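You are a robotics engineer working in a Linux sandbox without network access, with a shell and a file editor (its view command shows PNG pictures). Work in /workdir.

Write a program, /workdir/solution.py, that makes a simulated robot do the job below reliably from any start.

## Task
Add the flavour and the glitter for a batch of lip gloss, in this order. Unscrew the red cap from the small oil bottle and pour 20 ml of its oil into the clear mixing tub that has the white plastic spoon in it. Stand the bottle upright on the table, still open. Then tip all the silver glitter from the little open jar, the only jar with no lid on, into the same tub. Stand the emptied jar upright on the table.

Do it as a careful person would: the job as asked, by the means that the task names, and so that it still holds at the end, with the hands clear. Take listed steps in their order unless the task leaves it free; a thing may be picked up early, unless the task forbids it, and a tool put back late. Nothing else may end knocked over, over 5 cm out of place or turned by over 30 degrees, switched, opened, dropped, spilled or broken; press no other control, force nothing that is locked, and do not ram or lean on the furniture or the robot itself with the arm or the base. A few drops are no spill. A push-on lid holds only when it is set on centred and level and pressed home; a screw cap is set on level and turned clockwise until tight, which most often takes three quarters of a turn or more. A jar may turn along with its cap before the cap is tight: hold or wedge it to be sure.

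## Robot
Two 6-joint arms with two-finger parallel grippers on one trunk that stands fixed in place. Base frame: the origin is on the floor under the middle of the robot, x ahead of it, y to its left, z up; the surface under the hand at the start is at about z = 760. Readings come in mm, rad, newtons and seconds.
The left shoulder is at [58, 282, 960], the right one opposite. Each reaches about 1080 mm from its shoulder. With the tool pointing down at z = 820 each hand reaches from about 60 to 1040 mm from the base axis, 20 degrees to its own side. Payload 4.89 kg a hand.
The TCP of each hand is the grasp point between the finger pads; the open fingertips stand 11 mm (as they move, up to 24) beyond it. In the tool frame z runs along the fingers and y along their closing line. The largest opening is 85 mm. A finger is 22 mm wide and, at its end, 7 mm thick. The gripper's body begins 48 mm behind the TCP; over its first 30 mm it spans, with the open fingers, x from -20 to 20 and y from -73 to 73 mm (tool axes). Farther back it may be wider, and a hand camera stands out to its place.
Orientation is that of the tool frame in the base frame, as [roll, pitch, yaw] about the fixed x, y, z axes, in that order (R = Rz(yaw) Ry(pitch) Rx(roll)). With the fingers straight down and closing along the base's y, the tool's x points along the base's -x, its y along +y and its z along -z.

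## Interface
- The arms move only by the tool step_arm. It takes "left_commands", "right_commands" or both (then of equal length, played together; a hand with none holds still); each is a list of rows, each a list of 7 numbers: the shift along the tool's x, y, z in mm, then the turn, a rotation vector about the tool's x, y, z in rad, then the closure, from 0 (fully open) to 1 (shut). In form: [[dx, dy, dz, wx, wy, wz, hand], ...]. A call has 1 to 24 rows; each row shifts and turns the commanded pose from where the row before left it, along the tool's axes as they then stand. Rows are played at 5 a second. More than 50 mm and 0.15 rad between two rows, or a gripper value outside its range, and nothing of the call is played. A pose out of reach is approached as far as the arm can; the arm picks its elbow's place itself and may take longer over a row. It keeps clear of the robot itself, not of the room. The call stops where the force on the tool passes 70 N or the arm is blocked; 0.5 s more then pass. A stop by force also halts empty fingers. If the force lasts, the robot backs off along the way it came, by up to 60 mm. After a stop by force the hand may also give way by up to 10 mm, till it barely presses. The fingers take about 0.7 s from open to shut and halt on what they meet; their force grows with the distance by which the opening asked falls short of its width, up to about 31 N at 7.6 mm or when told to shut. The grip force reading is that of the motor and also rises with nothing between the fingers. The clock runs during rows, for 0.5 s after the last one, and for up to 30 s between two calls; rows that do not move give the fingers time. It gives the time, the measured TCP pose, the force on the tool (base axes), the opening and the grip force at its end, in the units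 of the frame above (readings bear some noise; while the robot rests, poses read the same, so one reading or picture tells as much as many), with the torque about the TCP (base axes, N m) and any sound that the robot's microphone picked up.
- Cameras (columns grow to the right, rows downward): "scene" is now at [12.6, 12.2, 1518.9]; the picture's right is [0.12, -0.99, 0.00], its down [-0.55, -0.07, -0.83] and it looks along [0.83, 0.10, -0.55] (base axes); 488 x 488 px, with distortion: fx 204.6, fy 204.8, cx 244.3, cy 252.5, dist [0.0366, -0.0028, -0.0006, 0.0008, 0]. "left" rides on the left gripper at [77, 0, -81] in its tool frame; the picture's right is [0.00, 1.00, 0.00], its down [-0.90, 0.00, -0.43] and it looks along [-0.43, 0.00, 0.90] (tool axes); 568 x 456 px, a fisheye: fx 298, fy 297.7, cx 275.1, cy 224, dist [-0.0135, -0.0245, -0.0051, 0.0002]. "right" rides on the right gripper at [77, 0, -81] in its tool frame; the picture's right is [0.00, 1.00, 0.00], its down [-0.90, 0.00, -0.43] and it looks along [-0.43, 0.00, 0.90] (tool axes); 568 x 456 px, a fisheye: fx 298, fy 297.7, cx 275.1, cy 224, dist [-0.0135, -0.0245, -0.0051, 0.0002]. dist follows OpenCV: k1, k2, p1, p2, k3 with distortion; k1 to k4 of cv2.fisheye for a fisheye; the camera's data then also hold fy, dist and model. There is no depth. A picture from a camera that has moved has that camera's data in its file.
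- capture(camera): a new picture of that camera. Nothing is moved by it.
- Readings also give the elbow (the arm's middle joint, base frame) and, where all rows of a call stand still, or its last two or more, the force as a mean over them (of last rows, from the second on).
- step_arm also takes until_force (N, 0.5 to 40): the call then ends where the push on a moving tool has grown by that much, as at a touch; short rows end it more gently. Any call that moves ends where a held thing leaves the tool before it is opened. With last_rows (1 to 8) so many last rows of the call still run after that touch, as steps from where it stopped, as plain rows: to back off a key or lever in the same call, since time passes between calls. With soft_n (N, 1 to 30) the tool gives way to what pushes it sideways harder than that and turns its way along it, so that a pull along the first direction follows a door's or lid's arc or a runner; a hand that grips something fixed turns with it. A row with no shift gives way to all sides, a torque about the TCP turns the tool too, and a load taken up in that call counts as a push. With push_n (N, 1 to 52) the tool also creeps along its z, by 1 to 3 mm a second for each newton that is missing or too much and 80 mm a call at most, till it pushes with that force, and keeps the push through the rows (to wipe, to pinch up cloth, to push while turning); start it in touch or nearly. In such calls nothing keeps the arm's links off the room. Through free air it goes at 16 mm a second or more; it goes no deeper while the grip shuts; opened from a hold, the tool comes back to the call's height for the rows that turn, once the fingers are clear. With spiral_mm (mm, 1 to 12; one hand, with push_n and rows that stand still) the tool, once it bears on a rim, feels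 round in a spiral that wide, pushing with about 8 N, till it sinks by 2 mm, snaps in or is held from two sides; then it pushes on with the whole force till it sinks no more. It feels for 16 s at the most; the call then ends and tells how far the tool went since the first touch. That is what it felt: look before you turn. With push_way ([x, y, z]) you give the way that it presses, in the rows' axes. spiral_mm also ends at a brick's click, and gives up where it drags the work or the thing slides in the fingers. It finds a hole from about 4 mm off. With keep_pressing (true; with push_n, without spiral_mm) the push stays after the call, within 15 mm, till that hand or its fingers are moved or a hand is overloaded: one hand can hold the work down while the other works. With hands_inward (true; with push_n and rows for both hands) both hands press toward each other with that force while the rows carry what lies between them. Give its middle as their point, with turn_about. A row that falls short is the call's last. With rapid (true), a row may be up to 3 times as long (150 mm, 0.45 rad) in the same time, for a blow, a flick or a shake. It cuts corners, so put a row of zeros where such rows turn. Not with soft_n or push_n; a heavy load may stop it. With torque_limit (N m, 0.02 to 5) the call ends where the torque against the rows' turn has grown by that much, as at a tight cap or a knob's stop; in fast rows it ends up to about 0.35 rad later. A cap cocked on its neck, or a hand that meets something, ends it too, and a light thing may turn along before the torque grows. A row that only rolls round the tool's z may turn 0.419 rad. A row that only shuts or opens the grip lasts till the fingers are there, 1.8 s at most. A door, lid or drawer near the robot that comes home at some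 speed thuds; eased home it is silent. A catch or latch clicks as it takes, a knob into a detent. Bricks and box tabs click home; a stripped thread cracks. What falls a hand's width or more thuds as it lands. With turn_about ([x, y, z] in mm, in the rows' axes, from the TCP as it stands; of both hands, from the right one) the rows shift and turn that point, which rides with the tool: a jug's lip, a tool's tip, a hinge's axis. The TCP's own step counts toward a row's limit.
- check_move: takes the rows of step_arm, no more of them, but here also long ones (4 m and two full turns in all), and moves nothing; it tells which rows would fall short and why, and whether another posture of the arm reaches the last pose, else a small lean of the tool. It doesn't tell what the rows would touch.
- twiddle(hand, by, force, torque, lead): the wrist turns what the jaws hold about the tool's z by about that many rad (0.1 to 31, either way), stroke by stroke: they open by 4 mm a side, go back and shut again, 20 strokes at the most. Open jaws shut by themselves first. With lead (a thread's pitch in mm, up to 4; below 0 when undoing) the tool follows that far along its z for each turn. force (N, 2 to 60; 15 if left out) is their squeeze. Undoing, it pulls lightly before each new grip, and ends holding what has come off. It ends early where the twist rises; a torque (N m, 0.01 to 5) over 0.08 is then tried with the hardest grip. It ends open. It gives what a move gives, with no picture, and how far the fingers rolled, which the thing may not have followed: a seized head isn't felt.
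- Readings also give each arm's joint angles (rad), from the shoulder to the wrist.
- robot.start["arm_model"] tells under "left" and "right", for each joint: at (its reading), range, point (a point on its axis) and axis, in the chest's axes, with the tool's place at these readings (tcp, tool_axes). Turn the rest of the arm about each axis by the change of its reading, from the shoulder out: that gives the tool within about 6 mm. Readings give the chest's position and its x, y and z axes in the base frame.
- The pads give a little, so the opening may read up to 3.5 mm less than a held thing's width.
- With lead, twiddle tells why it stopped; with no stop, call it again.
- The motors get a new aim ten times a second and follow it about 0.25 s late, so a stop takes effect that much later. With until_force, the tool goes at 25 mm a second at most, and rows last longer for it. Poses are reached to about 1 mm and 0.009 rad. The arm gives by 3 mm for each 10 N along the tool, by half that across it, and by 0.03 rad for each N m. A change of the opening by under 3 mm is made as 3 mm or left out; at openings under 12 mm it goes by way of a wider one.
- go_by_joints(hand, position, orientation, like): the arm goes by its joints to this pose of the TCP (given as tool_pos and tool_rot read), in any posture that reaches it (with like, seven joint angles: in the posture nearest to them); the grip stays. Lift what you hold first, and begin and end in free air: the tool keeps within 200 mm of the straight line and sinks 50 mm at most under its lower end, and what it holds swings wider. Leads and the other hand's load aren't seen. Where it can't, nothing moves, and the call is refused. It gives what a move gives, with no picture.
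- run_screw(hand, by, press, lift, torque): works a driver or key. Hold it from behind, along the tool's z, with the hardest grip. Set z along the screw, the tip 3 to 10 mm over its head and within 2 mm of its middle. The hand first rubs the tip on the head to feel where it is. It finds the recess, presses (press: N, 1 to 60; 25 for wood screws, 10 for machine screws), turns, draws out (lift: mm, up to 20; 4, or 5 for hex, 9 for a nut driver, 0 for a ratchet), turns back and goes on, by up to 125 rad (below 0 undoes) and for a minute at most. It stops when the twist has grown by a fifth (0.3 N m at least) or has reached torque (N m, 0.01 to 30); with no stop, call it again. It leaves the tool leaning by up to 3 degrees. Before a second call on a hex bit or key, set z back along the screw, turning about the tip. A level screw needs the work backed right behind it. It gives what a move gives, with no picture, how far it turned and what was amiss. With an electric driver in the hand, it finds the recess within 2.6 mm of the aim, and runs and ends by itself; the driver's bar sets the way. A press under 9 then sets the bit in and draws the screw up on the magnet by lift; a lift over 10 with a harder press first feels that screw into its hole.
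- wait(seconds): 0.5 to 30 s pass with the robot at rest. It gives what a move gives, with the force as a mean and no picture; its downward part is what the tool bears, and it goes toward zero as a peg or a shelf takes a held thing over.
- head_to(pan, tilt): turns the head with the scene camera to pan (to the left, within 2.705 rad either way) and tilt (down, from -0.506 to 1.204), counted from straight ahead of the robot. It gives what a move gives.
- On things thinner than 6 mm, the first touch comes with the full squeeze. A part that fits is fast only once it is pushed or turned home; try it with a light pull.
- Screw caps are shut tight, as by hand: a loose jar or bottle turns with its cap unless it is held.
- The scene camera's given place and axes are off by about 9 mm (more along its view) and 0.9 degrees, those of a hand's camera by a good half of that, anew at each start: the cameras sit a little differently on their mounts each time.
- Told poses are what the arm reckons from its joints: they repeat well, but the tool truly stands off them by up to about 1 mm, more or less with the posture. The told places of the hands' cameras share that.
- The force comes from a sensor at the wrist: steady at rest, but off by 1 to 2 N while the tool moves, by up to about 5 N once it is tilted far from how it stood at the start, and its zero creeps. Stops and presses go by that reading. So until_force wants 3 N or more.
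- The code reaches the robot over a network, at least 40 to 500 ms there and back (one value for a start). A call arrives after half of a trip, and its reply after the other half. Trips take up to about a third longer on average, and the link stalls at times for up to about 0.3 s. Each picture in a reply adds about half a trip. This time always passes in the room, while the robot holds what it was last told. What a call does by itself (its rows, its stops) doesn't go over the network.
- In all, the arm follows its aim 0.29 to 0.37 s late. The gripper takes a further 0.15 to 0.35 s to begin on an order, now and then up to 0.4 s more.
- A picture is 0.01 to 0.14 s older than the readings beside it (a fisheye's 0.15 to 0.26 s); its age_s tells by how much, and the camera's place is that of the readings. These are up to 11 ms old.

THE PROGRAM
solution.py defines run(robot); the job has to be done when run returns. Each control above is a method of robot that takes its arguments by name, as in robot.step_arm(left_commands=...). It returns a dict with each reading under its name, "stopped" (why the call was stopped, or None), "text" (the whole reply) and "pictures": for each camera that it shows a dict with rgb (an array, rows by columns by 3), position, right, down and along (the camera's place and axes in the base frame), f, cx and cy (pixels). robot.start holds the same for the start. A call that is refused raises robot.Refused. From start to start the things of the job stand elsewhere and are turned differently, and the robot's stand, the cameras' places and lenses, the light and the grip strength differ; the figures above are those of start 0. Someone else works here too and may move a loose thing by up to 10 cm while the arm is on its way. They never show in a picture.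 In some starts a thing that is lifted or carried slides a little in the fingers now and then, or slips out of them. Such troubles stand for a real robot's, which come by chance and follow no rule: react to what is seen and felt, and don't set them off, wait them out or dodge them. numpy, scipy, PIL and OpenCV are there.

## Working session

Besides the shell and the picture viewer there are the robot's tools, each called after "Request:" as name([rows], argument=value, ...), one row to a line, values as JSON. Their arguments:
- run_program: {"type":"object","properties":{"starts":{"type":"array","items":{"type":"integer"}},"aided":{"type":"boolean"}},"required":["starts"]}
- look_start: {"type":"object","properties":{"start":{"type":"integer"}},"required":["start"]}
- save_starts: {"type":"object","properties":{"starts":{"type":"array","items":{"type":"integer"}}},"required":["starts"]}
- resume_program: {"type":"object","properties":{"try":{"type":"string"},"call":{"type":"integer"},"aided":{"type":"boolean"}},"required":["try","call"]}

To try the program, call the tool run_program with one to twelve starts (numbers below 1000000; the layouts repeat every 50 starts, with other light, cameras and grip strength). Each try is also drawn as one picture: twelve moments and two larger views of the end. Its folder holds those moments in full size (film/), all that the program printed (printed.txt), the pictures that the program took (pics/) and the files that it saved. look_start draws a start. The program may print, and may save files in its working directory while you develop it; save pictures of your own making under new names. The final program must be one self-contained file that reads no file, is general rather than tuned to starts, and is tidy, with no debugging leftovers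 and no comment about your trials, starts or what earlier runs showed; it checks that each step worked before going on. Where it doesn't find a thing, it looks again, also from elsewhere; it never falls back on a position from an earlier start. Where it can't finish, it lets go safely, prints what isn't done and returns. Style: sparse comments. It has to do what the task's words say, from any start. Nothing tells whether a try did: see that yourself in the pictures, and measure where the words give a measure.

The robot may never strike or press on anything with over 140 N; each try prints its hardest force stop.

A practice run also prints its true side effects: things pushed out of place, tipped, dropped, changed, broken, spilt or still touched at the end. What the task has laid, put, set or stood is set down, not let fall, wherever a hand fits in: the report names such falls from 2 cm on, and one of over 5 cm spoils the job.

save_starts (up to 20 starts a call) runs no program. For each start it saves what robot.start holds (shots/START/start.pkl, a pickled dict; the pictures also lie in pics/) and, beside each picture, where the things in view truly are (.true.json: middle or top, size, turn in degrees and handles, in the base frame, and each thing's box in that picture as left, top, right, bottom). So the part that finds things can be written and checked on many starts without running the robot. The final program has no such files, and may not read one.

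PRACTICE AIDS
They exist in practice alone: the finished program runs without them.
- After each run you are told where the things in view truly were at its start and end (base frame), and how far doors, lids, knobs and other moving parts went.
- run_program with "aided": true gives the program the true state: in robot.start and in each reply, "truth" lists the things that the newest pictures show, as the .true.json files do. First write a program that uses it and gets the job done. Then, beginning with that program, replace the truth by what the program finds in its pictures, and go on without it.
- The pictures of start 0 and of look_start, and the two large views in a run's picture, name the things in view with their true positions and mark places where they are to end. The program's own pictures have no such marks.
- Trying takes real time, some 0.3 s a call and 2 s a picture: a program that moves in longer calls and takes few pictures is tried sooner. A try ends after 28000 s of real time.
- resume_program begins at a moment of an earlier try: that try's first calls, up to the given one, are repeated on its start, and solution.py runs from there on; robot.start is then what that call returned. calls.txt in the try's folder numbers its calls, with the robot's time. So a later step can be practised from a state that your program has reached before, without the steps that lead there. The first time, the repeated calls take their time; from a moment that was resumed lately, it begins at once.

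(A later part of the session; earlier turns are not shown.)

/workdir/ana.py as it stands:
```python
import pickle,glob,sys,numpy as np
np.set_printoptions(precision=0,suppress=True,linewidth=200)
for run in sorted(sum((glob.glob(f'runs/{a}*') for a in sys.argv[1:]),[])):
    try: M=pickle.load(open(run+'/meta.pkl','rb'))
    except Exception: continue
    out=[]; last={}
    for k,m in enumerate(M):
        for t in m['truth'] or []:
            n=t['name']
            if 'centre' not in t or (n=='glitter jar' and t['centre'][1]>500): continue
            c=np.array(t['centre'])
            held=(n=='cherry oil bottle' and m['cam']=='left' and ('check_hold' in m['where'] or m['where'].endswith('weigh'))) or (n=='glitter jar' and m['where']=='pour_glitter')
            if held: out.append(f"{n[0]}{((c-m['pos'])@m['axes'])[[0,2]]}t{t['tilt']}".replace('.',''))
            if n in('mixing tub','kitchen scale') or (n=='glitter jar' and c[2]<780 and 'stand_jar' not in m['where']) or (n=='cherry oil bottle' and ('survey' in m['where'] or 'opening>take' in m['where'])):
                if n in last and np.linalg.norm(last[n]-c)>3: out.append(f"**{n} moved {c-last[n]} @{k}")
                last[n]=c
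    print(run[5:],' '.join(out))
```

Request:
run_program(starts=[5,24,25,26,27,28,29,65,52,55,63,69], aided=true)

```text
start 5: the program ran to its end; ended at 284 s after 160 calls; force stops 0; side effects: none; picture: runs/018_start5/film.png
truly, at the start (base frame, mm): cherry oil bottle middle [514.0, 336.0, 806.0], turned 21.0 degrees; mixing tub middle [860.0, 0.0, 799.0], turned -76.0 degrees; work table top [875.0, -50.0, 760.0], turned -90.0 degrees; glitter jar middle [517.0, -116.0, 776.0], turned -144.0 degrees; lid middle [514.0, 336.0, 849.0], turned 21.0 degrees; kitchen scale tare button middle [774.0, 355.0, 779.0], slid to -0.0 (shut 0.0, open 2.0); kitchen scale middle [860.0, 410.0, 769.0], turned -90.0 degrees; lid middle [600.0, -350.0, 764.0], turned -90.0 degrees
truly, at the end (base frame, mm): cherry oil bottle middle [651.0, 278.0, 806.0], turned -17.0 degrees; mixing tub middle [860.0, 0.0, 799.0], turned -76.0 degrees; work table top [875.0, -50.0, 760.0], turned -90.0 degrees; glitter jar middle [528.0, -65.0, 776.0], turned -154.0 degrees; lid middle [600.0, -350.0, 764.0], turned -90.0 degrees; kitchen scale tare button middle [774.0, 355.0, 779.0], slid to -0.0 (shut 0.0, open 2.0); pigment pouch middle [811.0, -431.0, 763.0], turned -86.0 degrees; pigment pouch middle [808.0, -538.0, 763.0], turned -93.0 degrees; lid middle [780.0, 650.0, 791.0], turned -87.0 degrees; kitchen scale middle [860.0, 410.0, 769.0], turned -90.0 degrees; red pouch zip middle [853.0, -428.0, 763.0], turned to -0.0 degrees (shut 0.0, open 70.0); purple pouch zip middle [850.0, -540.0, 763.0], turned to -0.0 degrees (shut 0.0, open 70.0)
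truly, parts that move: kitchen scale tare button slides from 0 (shut) to 2 (open) mm: -0 at the start, -0 to -0 on the way, -0 at the end; blue pouch zip turns from 0 (shut) to 70 (open) degrees: -0 at the start, -0 to -0 on the way, -0 at the end; red pouch zip turns from 0 (shut) to 70 (open) degrees: -0 at the start, -0 to -0 on the way, -0 at the end; purple pouch zip turns from 0 (shut) to 70 (open) degrees: -0 at the start, -0 to -0 on the way, -0 at the end; oil pump slides from 0 (shut) to 13 (open) mm: -0 at the start, -0 to -0 on the way, -0 at the end
Oil poured: 20 g by the scale, about 22 ml.
Done.
t 283.5 weights 50 30 tilt 93.3

start 24: the program ran to its end; ended at 268 s after 184 calls; force stops 0; side effects: none; picture: runs/018_start24/film.png
truly, at the start (base frame, mm): cherry oil bottle middle [672.0, -82.0, 806.0], turned -178.0 degrees; mixing tub middle [910.0, 0.0, 799.0], turned -76.0 degrees; work table top [925.0, -50.0, 760.0], turned -90.0 degrees; glitter jar middle [590.0, 13.0, 776.0], turned -94.0 degrees; lid middle [672.0, -82.0, 849.0], turned -178.0 degrees; lid middle [650.0, -350.0, 764.0], turned -90.0 degrees
truly, at the end (base frame, mm): cherry oil bottle middle [651.0, 278.0, 806.0], turned 178.0 degrees; mixing tub middle [910.0, 0.0, 799.0], turned -76.0 degrees; work table top [925.0, -50.0, 760.0], turned -90.0 degrees; glitter jar middle [562.0, 57.0, 776.0], turned -89.0 degrees; lid middle [650.0, -350.0, 764.0], turned -90.0 degrees; kitchen scale tare button middle [824.0, 355.0, 779.0], slid to -0.0 (shut 0.0, open 2.0); pigment pouch middle [861.0, -431.0, 763.0], turned -86.0 degrees; lid middle [638.0, -130.0, 767.0], turned -163.0 degrees; pigment pouch middle [858.0, -538.0, 763.0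], turned -93.0 degrees; lid middle [830.0, 650.0, 791.0], turned -87.0 degrees; glitter jar middle [830.0, 650.0, 776.0], turned -87.0 degrees; kitchen scale middle [910.0, 410.0, 769.0], turned -90.0 degrees; red pouch zip middle [902.0, -428.0, 763.0], turned to -0.0 degrees (shut 0.0, open 70.0)
truly, parts that move: kitchen scale tare button slides from 0 (shut) to 2 (open) mm: -0 at the start, -0 to -0 on the way, -0 at the end; blue pouch zip turns from 0 (shut) to 70 (open) degrees: -0 at the start, -0 to -0 on the way, -0 at the end; red pouch zip turns from 0 (shut) to 70 (open) degrees: -0 at the start, -0 to -0 on the way, -0 at the end; purple pouch zip turns from 0 (shut) to 70 (open) degrees: -0 at the start, -0 to -0 on the way, -0 at the end
Oil poured: 18 g by the scale, about 20 ml.
Done.
t 267.9 weights 51 33 tilt 92.61290322580646

start 25: the program ran to its end; ended at 251 s after 158 calls; force stops 0; side effects: none; picture: runs/018_start25/film.png
truly, at the start (base frame, mm): cherry oil bottle middle [673.0, -27.0, 806.0], turned -46.0 degrees; mixing tub middle [960.0, 0.0, 799.0], turned -76.0 degrees; glitter jar middle [802.0, -257.0, 776.0], turned 114.0 degrees; lid middle [700.0, -350.0, 764.0], turned -90.0 degrees; lid middle [673.0, -27.0, 849.0], turned -46.0 degrees
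truly, at the end (base frame, mm): cherry oil bottle middle [651.0, 276.0, 806.0], turned -29.0 degrees; mixing tub middle [960.0, 0.0, 799.0], turned -76.0 degrees; work table top [975.0, -50.0, 760.0], turned -90.0 degrees; glitter jar middle [788.0, -220.0, 776.0], turned 118.0 degrees; lid middle [700.0, -350.0, 764.0], turned -90.0 degrees; kitchen scale tare button middle [874.0, 355.0, 779.0], slid to -0.0 (shut 0.0, open 2.0); pigment pouch middle [911.0, -431.0, 763.0], turned -86.0 degrees
truly, parts that move: kitchen scale tare button slides from 0 (shut) to 2 (open) mm: -0 at the start, -0 to -0 on the way, -0 at the end; blue pouch zip turns from 0 (shut) to 70 (open) degrees: -0 at the start, -0 to -0 on the way, -0 at the end; red pouch zip turns from 0 (shut) to 70 (open) degrees: -0 at the start, -0 to -0 on the way, -0 at the end; purple pouch zip turns from 0 (shut) to 70 (open) degrees: -0 at the start, -0 to -0 on the way, -0 at the end; oil pump slides from 0 (shut) to 13 (open) mm: -0 at the start, -0 to -0 on the way, -0 at the end
Oil poured: 19 g by the scale, about 21 ml.
Done.
t 250.9 weights 50 31 tilt 93.3

start 26: the program ran to its end; ended at 249 s after 158 calls; force stops 0; side effects: none; picture: runs/018_start26/film.png
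truly, at the start (base frame, mm): cherry oil bottle middle [727.0, 300.0, 806.0], turned 88.0 degrees; mixing tub middle [910.0, 0.0, 799.0], turned -76.0 degrees; work table top [925.0, -50.0, 760.0], turned -90.0 degrees; glitter jar middle [708.0, -44.0, 776.0], turned 132.0 degrees; lid middle [727.0, 300.0, 849.0], turned 88.0 degrees; kitchen scale tare button middle [824.0, 355.0, 779.0], slid to -0.0 (shut 0.0, open 2.0); lid middle [650.0, -350.0, 764.0], turned -90.0 degrees
truly, at the end (base frame, mm): cherry oil bottle middle [651.0, 278.0, 806.0], turned 76.0 degrees; mixing tub middle [910.0, 0.0, 799.0], turned -76.0 degrees; work table top [925.0, -50.0, 760.0], turned -90.0 degrees; glitter jar middle [657.0, -70.0, 776.0], turned 134.0 degrees; lid middle [650.0, -350.0, 764.0], turned -90.0 degrees; kitchen scale tare button middle [824.0, 355.0, 779.0], slid to -0.0 (shut 0.0, open 2.0); pigment pouch middle [861.0, -431.0, 763.0], turned -86.0 degrees; pigment pouch middle [858.0, -538.0, 763.0], turned -93.0 degrees; glitter jar middle [830.0, 650.0, 776.0], turned -87.0 degrees; red pouch zip middle [903.0, -428.0, 763.0], turned to -0.0 degrees (shut 0.0, open 70.0); kitchen scale middle [910.0, 410.0, 769.0], turned -90.0 degrees
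truly, parts that move: kitchen scale tare button slides from 0 (shut) to 2 (open) mm: -0 at the start, -0 to -0 on the way, -0 at the end; blue pouch zip turns from 0 (shut) to 70 (open) degrees: -0 at the start, -0 to -0 on the way, -0 at the end; red pouch zip turns from 0 (shut) to 70 (open) degrees: -0 at the start, -0 to -0 on the way, -0 at the end; purple pouch zip turns from 0 (shut) to 70 (open) degrees: -0 at the start, -0 to -0 on the way, -0 at the end; oil pump slides from 0 (shut) to 13 (open) mm: -0 at the start, -0 to -0 on the way, -0 at the end
Oil poured: 19 g by the scale, about 21 ml.
Done.
t 249.0 weights 51 32 tilt 92.61290322580646

start 27: the program ran to its end; ended at 261 s after 158 calls; force stops 0; side effects: none; picture: runs/018_start27/film.png
truly, at the start (base frame, mm): cherry oil bottle middle [694.0, 336.0, 806.0], turned 10.0 degrees; mixing tub middle [960.0, -50.0, 799.0], turned -76.0 degrees; work table top [975.0, -100.0, 760.0], turned -90.0 degrees; glitter jar middle [673.0, 14.0, 776.0], turned -23.0 degrees; lid middle [694.0, 336.0, 849.0], turned 10.0 degrees
truly, at the end (base frame, mm): cherry oil bottle middle [652.0, 278.0, 806.0], turned 2.0 degrees; mixing tub middle [960.0, -50.0, 799.0], turned -76.0 degrees; work table top [975.0, -100.0, 760.0], turned -90.0 degrees; glitter jar middle [644.0, 62.0, 776.0], turned -14.0 degrees; lid middle [700.0, -400.0, 764.0], turned -90.0 degrees; kitchen scale tare button middle [874.0, 305.0, 779.0], slid to -0.0 (shut 0.0, open 2.0); lid middle [880.0, 600.0, 791.0], turned -87.0 degrees
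truly, parts that move: kitchen scale tare button slides from 0 (shut) to 2 (open) mm: -0 at the start, -0 to -0 on the way, -0 at the end; blue pouch zip turns from 0 (shut) to 70 (open) degrees: -0 at the start, -0 to -0 on the way, -0 at the end; red pouch zip turns from 0 (shut) to 70 (open) degrees: -0 at the start, -0 to -0 on the way, -0 at the end; oil pump slides from 0 (shut) to 13 (open) mm: -0 at the start, -0 to -0 on the way, -0 at the end; purple pouch zip turns from 0 (shut) to 70 (open) degrees: -0 at the start, -0 to -0 on the way, -0 at the end
Oil poured: 19 g by the scale, about 21 ml.
Done.
t 260.9 weights 51 32 tilt 92.61290322580646

start 28: the program ran to its end; ended at 233 s after 158 calls; force stops 0; side effects: none; picture: runs/018_start28/film.png
truly, at the start (base frame, mm): cherry oil bottle middle [786.0, 75.0, 806.0], turned -63.0 degrees; mixing tub middle [960.0, -50.0, 799.0], turned -76.0 degrees; work table top [975.0, -100.0, 760.0], turned -90.0 degrees; glitter jar middle [706.0, -96.0, 776.0], turned -29.0 degrees; lid middle [700.0, -400.0, 764.0], turned -90.0 degrees; lid middle [786.0, 75.0, 849.0], turned -63.0 degrees
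truly, at the end (base frame, mm): cherry oil bottle middle [650.0, 279.0, 806.0], turned -60.0 degrees; mixing tub middle [960.0, -50.0, 799.0], turned -76.0 degrees; work table top [975.0, -100.0, 760.0], turned -90.0 degrees; glitter jar middle [661.0, -124.0, 776.0], turned -29.0 degrees; lid middle [700.0, -400.0, 764.0], turned -90.0 degrees; kitchen scale tare button middle [874.0, 305.0, 779.0], slid to -0.0 (shut 0.0, open 2.0); lid middle [880.0, 600.0, 791.0], turned -87.0 degrees
truly, parts that move: kitchen scale tare button slides from 0 (shut) to 2 (open) mm: -0 at the start, -0 to -0 on the way, -0 at the end; blue pouch zip turns from 0 (shut) to 70 (open) degrees: -0 at the start, -0 to -0 on the way, -0 at the end; red pouch zip turns from 0 (shut) to 70 (open) degrees: -0 at the start, -0 to -0 on the way, -0 at the end; oil pump slides from 0 (shut) to 13 (open) mm: -0 at the start, -0 to -0 on the way, -0 at the end; purple pouch zip turns from 0 (shut) to 70 (open) degrees: -0 at the start, -0 to -0 on the way, -0 at the end
Oil poured: 18 g by the scale, about 20 ml.
Done.
t 233.4 weights 50 32 tilt 93.3

start 29: the program ran to its end; ended at 253 s after 158 calls; force stops 0; side effects: none; picture: runs/018_start29/film.png
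truly, at the start (base frame, mm): cherry oil bottle middle [706.0, 93.0, 806.0], turned -45.0 degrees; mixing tub middle [860.0, 50.0, 799.0], turned -76.0 degrees; work table top [875.0, 0.0, 760.0], turned -90.0 degrees; glitter jar middle [630.0, -39.0, 776.0], turned -67.0 degrees; lid middle [600.0, -300.0, 764.0], turned -90.0 degrees; lid middle [706.0, 93.0, 849.0], turned -45.0 degrees
truly, at the end (base frame, mm): cherry oil bottle middle [652.0, 277.0, 806.0], turned -44.0 degrees; mixing tub middle [860.0, 50.0, 799.0], turned -76.0 degrees; work table top [875.0, 0.0, 760.0], turned -90.0 degrees; glitter jar middle [615.0, -95.0, 776.0], turned -71.0 degrees; lid middle [600.0, -300.0, 764.0], turned -90.0 degrees; kitchen scale tare button middle [774.0, 405.0, 779.0], slid to -0.0 (shut 0.0, open 2.0); pigment pouch middle [808.0, -488.0, 763.0], turned -93.0 degrees; pigment pouch middle [811.0, -381.0, 763.0], turned -86.0 degrees; kitchen scale middle [860.0, 460.0, 769.0], turned -90.0 degrees; purple pouch zip middle [850.0, -490.0, 763.0], turned to -0.0 degrees (shut 0.0, open 70.0); red pouch zip middle [852.0, -378.0, 763.0], turned to -0.0 degrees (shut 0.0, open 70.0); mini spatula middle [780.0, -657.0, 763.0], turned -95.0 degrees; lid middle [567.0, 92.0, 767.0], turned -16.0 degrees; lid middle [890.0, 660.0, 849.0], turned -81.0 degrees
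truly, parts that move: kitchen scale tare button slides from 0 (shut) to 2 (open) mm: -0 at the start, -0 to -0 on the way, -0 at the end; blue pouch zip turns from 0 (shut) to 70 (open) degrees: -0 at the start, -0 to -0 on the way, -0 at the end; purple pouch zip turns from 0 (shut) to 70 (open) degrees: -0 at the start, -0 to -0 on the way, -0 at the end; red pouch zip turns from 0 (shut) to 70 (open) degrees: -0 at the start, -0 to -0 on the way, -0 at the end; filler lever turns from 0 (shut) to 50 (open) degrees: -0 at the start, -0 to -0 on the way, -0 at the end; oil pump slides from 0 (shut) to 13 (open) mm: -0 at the start, -0 to -0 on the way, -0 at the end
Oil poured: 19 g by the scale, about 21 ml.
Done.
t 252.8 weights 52 33 tilt 91.96774193548387

start 65: the program ran to its end; ended at 227 s after 158 calls; force stops 0; side effects: none; picture: runs/018_start65/film.png
truly, at the start (base frame, mm): cherry oil bottle middle [902.0, 286.0, 806.0], turned 16.0 degrees; mixing tub middle [960.0, 0.0, 799.0], turned -76.0 degrees; work table top [975.0, -50.0, 760.0], turned -90.0 degrees; glitter jar middle [783.0, -265.0, 776.0], turned -69.0 degrees
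truly, at the end (base frame, mm): cherry oil bottle middle [651.0, 279.0, 806.0], turned 0.0 degrees; mixing tub middle [960.0, 0.0, 799.0], turned -76.0 degrees; work table top [975.0, -50.0, 760.0], turned -90.0 degrees; glitter jar middle [758.0, -220.0, 776.0], turned -63.0 degrees; lid middle [700.0, -350.0, 764.0], turned -90.0 degrees; kitchen scale tare button middle [874.0, 355.0, 779.0], slid to -0.0 (shut 0.0, open 2.0); pigment pouch middle [911.0, -431.0, 763.0], turned -86.0 degrees
truly, parts that move: kitchen scale tare button slides from 0 (shut) to 2 (open) mm: -0 at the start, -0 to -0 on the way, -0 at the end; blue pouch zip turns from 0 (shut) to 70 (open) degrees: -0 at the start, -0 to -0 on the way, -0 at the end; red pouch zip turns from 0 (shut) to 70 (open) degrees: -0 at the start, -0 to -0 on the way, -0 at the end; purple pouch zip turns from 0 (shut) to 70 (open) degrees: -0 at the start, -0 to -0 on the way, -0 at the end; oil pump slides from 0 (shut) to 13 (open) mm: -0 at the start, -0 to -0 on the way, -0 at the end
Oil poured: 19 g by the scale, about 21 ml.
Done.
t 226.6 weights 52 33 tilt 91.96774193548387

start 52: the program ran to its end; ended at 246 s after 158 calls; force stops 0; side effects: none; picture: runs/018_start52/film.png
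truly, at the start (base frame, mm): cherry oil bottle middle [640.0, 288.0, 806.0], turned -58.0 degrees; mixing tub middle [860.0, 50.0, 799.0], turned -76.0 degrees; work table top [875.0, 0.0, 760.0], turned -90.0 degrees; glitter jar middle [691.0, -179.0, 776.0], turned -131.0 degrees; lid middle [640.0, 288.0, 849.0], turned -58.0 degrees; lid middle [600.0, -300.0, 764.0], turned -90.0 degrees; kitchen scale tare button middle [774.0, 405.0, 779.0], slid to -0.0 (shut 0.0, open 2.0)
truly, at the end (base frame, mm): cherry oil bottle middle [684.0, 271.0, 806.0], turned -73.0 degrees; mixing tub middle [860.0, 50.0, 799.0], turned -76.0 degrees; work table top [875.0, 0.0, 760.0], turned -90.0 degrees; glitter jar middle [675.0, -136.0, 776.0], turned -126.0 degrees; lid middle [600.0, -300.0, 764.0], turned -90.0 degrees; kitchen scale tare button middle [774.0, 405.0, 779.0], slid to -0.0 (shut 0.0, open 2.0); pigment pouch middle [808.0, -488.0, 763.0], turned -93.0 degrees; pigment pouch middle [811.0, -381.0, 763.0], turned -86.0 degrees; kitchen scale middle [860.0, 460.0, 769.0], turned -90.0 degrees; purple pouch zip middle [850.0, -490.0, 763.0], turned to -0.0 degrees (shut 0.0, open 70.0); red pouch zip middle [852.0, -378.0, 763.0], turned to -0.0 degrees (shut 0.0, open 70.0); mini spatula middle [780.0, -657.0, 763.0], turned -95.0 degrees; lid middle [890.0, 660.0, 849.0], turned -81.0 degrees
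truly, parts that move: kitchen scale tare button slides from 0 (shut) to 2 (open) mm: -0 at the start, -0 to -0 on the way, -0 at the end; blue pouch zip turns from 0 (shut) to 70 (open) degrees: -0 at the start, -0 to -0 on the way, -0 at the end; purple pouch zip turns from 0 (shut) to 70 (open) degrees: -0 at the start, -0 to -0 on the way, -0 at the end; red pouch zip turns from 0 (shut) to 70 (open) degrees: -0 at the start, -0 to -0 on the way, -0 at the end; filler lever turns from 0 (shut) to 50 (open) degrees: -0 at the start, -0 to -0 on the way, -0 at the end
Oil poured: 19 g by the scale, about 21 ml.
Done.
t 245.5 weights 51 32 tilt 92.61290322580646

start 55: the program ran to its end; ended at 233 s after 159 calls; force stops 0; side effects: none; picture: runs/018_start55/film.png
truly, at the start (base frame, mm): cherry oil bottle middle [514.0, 336.0, 806.0], turned 21.0 degrees; mixing tub middle [860.0, 0.0, 799.0], turned -76.0 degrees; work table top [875.0, -50.0, 760.0], turned -90.0 degrees; glitter jar middle [517.0, -116.0, 776.0], turned -144.0 degrees; lid middle [514.0, 336.0, 849.0], turned 21.0 degrees; lid middle [600.0, -350.0, 764.0], turned -90.0 degrees
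truly, at the end (base frame, mm): cherry oil bottle middle [654.0, 277.0, 806.0], turned -20.0 degrees; mixing tub middle [860.0, 0.0, 799.0], turned -76.0 degrees; work table top [875.0, -50.0, 760.0], turned -90.0 degrees; glitter jar middle [541.0, -71.0, 776.0], turned -142.0 degrees; lid middle [600.0, -350.0, 764.0], turned -90.0 degrees; kitchen scale tare button middle [774.0, 355.0, 779.0], slid to -0.0 (shut 0.0, open 2.0); pigment pouch middle [811.0, -431.0, 763.0], turned -86.0 degrees; pigment pouch middle [808.0, -538.0, 763.0], turned -93.0 degrees; kitchen scale middle [860.0, 410.0, 769.0], turned -90.0 degrees; red pouch zip middle [853.0, -428.0, 763.0], turned to -0.0 degrees (shut 0.0, open 70.0); purple pouch zip middle [850.0, -540.0, 763.0], turned to -0.0 degrees (shut 0.0, open 70.0); lid middle [890.0, 610.0, 849.0], turned -81.0 degrees
truly, parts that move: kitchen scale tare button slides from 0 (shut) to 2 (open) mm: -0 at the start, -0 to -0 on the way, -0 at the end; blue pouch zip turns from 0 (shut) to 70 (open) degrees: -0 at the start, -0 to -0 on the way, -0 at the end; red pouch zip turns from 0 (shut) to 70 (open) degrees: -0 at the start, -0 to -0 on the way, -0 at the end; purple pouch zip turns from 0 (shut) to 70 (open) degrees: -0 at the start, -0 to -0 on the way, -0 at the end; filler lever turns from 0 (shut) to 50 (open) degrees: -0 at the start, -0 to -0 on the way, -0 at the end
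Oil poured: 19 g by the scale, about 21 ml.
Done.
t 233.3 weights 52 33 tilt 91.96774193548387

start 63: the program ran to its end; ended at 252 s after 158 calls; force stops 0; side effects: none; picture: runs/018_start63/film.png
truly, at the start (base frame, mm): cherry oil bottle middle [588.0, 161.0, 806.0], turned 128.0 degrees; mixing tub middle [910.0, 0.0, 799.0], turned -76.0 degrees; work table top [925.0, -50.0, 760.0], turned -90.0 degrees; glitter jar middle [715.0, -239.0, 776.0], turned -55.0 degrees; lid middle [588.0, 161.0, 849.0], turned 128.0 degrees; lid middle [650.0, -350.0, 764.0], turned -90.0 degrees
truly, at the end (base frame, mm): cherry oil bottle middle [653.0, 278.0, 806.0], turned 150.0 degrees; mixing tub middle [910.0, 0.0, 799.0], turned -76.0 degrees; work table top [925.0, -50.0, 760.0], turned -90.0 degrees; glitter jar middle [693.0, -195.0, 776.0], turned -50.0 degrees; lid middle [650.0, -350.0, 764.0], turned -90.0 degrees; kitchen scale tare button middle [824.0, 355.0, 779.0], slid to -0.0 (shut 0.0, open 2.0); pigment pouch middle [861.0, -431.0, 763.0], turned -86.0 degrees; pigment pouch middle [858.0, -538.0, 763.0], turned -93.0 degrees; glitter jar middle [830.0, 650.0, 776.0], turned -87.0 degrees; kitchen scale middle [910.0, 410.0, 769.0], turned -90.0 degrees; red pouch zip middle [902.0, -428.0, 763.0], turned to -0.0 degrees (shut 0.0, open 70.0)
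truly, parts that move: kitchen scale tare button slides from 0 (shut) to 2 (open) mm: -0 at the start, -0 to -0 on the way, -0 at the end; blue pouch zip turns from 0 (shut) to 70 (open) degrees: -0 at the start, -0 to -0 on the way, -0 at the end; red pouch zip turns from 0 (shut) to 70 (open) degrees: -0 at the start, -0 to -0 on the way, -0 at the end; purple pouch zip turns from 0 (shut) to 70 (open) degrees: -0 at the start, -0 to -0 on the way, -0 at the end; oil pump slides from 0 (shut) to 13 (open) mm: -0 at the start, -0 to -0 on the way, -0 at the end
Oil poured: 18 g by the scale, about 20 ml.
Done.
t 251.6 weights 50 32 tilt 93.3

start 69: the program ran to its end; ended at 291 s after 158 calls; force stops 0; side effects: none; picture: runs/018_start69/film.png
truly, at the start (base frame, mm): cherry oil bottle middle [597.0, -127.0, 806.0], turned -99.0 degrees; mixing tub middle [910.0, -50.0, 799.0], turned -76.0 degrees; glitter jar middle [719.0, -250.0, 776.0], turned -174.0 degrees; lid middle [650.0, -400.0, 764.0], turned -90.0 degrees; lid middle [597.0, -127.0, 849.0], turned -99.0 degrees; pigment pouch middle [861.0, -481.0, 763.0], turned -86.0 degrees
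truly, at the end (base frame, mm): cherry oil bottle middle [652.0, 278.0, 806.0], turned -59.0 degrees; mixing tub middle [910.0, -50.0, 799.0], turned -76.0 degrees; work table top [925.0, -100.0, 760.0], turned -90.0 degrees; glitter jar middle [668.0, -244.0, 776.0], turned -174.0 degrees; lid middle [650.0, -400.0, 764.0], turned -90.0 degrees; kitchen scale tare button middle [824.0, 305.0, 779.0], slid to -0.0 (shut 0.0, open 2.0); lid middle [830.0, 600.0, 791.0], turned -87.0 degrees; pigment pouch middle [861.0, -481.0, 763.0], turned -86.0 degrees; glitter jar middle [830.0, 600.0, 776.0], turned -87.0 degrees; pigment pouch middle [858.0, -588.0, 763.0], turned -93.0 degrees; red pouch zip middle [902.0, -478.0, 763.0], turned to -0.0 degrees (shut 0.0, open 70.0); lid middle [940.0, 560.0, 849.0], turned -81.0 degrees
truly, parts that move: kitchen scale tare button slides from 0 (shut) to 2 (open) mm: -0 at the start, -0 to -0 on the way, -0 at the end; blue pouch zip turns from 0 (shut) to 70 (open) degrees: -0 at the start, -0 to -0 on the way, -0 at the end; red pouch zip turns from 0 (shut) to 70 (open) degrees: -0 at the start, -0 to -0 on the way, -0 at the end; purple pouch zip turns from 0 (shut) to 70 (open) degrees: -0 at the start, -0 to -0 on the way, -0 at the end; oil pump slides from 0 (shut) to 13 (open) mm: -0 at the start, -0 to -0 on the way, -0 at the end
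Oil poured: 19 g by the scale, about 21 ml.
Done.
t 290.6 weights 52 33 tilt 91.96774193548387
```

```bash
cd /workdir; mkdir -p bak && cp -r src bak/018; python3 ana.py 018 | cut -c1-260; ls runs/018_start24/film
```

```text
018_start24 c[0 0]t0 **cherry oil bottle moved [-34. -49.  40.] @9 **cherry oil bottle moved [  1.   0. -40.] @10 c[ 1 -2]t0 c[ 2 -0]t0 c[2 1]t0 c[2 0]t10 c[ 2 -0]t0 c[ 0 -1]t1 c[2 2]t0
018_start25 c[ 1 -3]t0 c[0 0]t0 c[0 0]t0 c[ 1 -2]t10 c[-2 -4]t1 c[-3 -4]t0 c[-2 -4]t0
018_start26 c[ 1 -1]t0 c[1 1]t0 c[1 1]t0 c[1 1]t10 c[1 0]t0 c[2 0]t1 c[1 0]t0
018_start27 c[2 1]t0 c[2 1]t1 c[1 1]t0 c[2 0]t10 c[-2 -3]t1 c[-2 -2]t1 c[-4  0]t7
018_start28 c[-17   1]t3 c[-2 -3]t0 c[-2 -3]t0 c[ 1 -2]t10 c[ 2 -2]t1 c[ 0 -2]t1 c[ 1 -1]t1
018_start29 c[2 2]t0 c[2 2]t0 c[1 1]t0 c[1 1]t10 c[2 1]t0 c[2 2]t0 c[2 2]t0
018_start5 c[ 0 -0]t0 c[2 1]t1 c[2 0]t0 c[1 1]t10 c[2 2]t0 c[1 1]t0 c[ 2 -0]t0
018_start52 c[2 1]t0 c[3 3]t0 c[2 4]t0 c[2 3]t10 c[3 3]t0 c[3 2]t1 c[3 2]t0
018_start55 c[3 3]t0 c[2 2]t0 c[2 2]t0 c[3 4]t10 c[3 5]t0 c[3 5]t0 c[3 6]t0
018_start63 c[ 2 -1]t0 c[2 0]t0 c[2 0]t0 c[ 2 -2]t10 c[-2 -4]t1 c[-1 -4]t1 c[-0 -1]t0
018_start65 c[ 2 -2]t0 c[ 1 -0]t0 c[ 1 -1]t0 c[ 1 -0]t10 c[ 1 -0]t0 c[ 2 -0]t1 c[2 1]t0
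018_start69 c[1 1]t0 c[ 2 -0]t0 c[ 2 -0]t0 c[2 1]t10 c[1 1]t0 c[1 1]t0 c[0 1]t0
00_0s.png
01_18s.png
02_40s.png
03_59s.png
04_77s.png
05_93s.png
06_111s.png
07_139s.png
08_164s.png
09_195s.png
10_233s.png
11_268s.png
```

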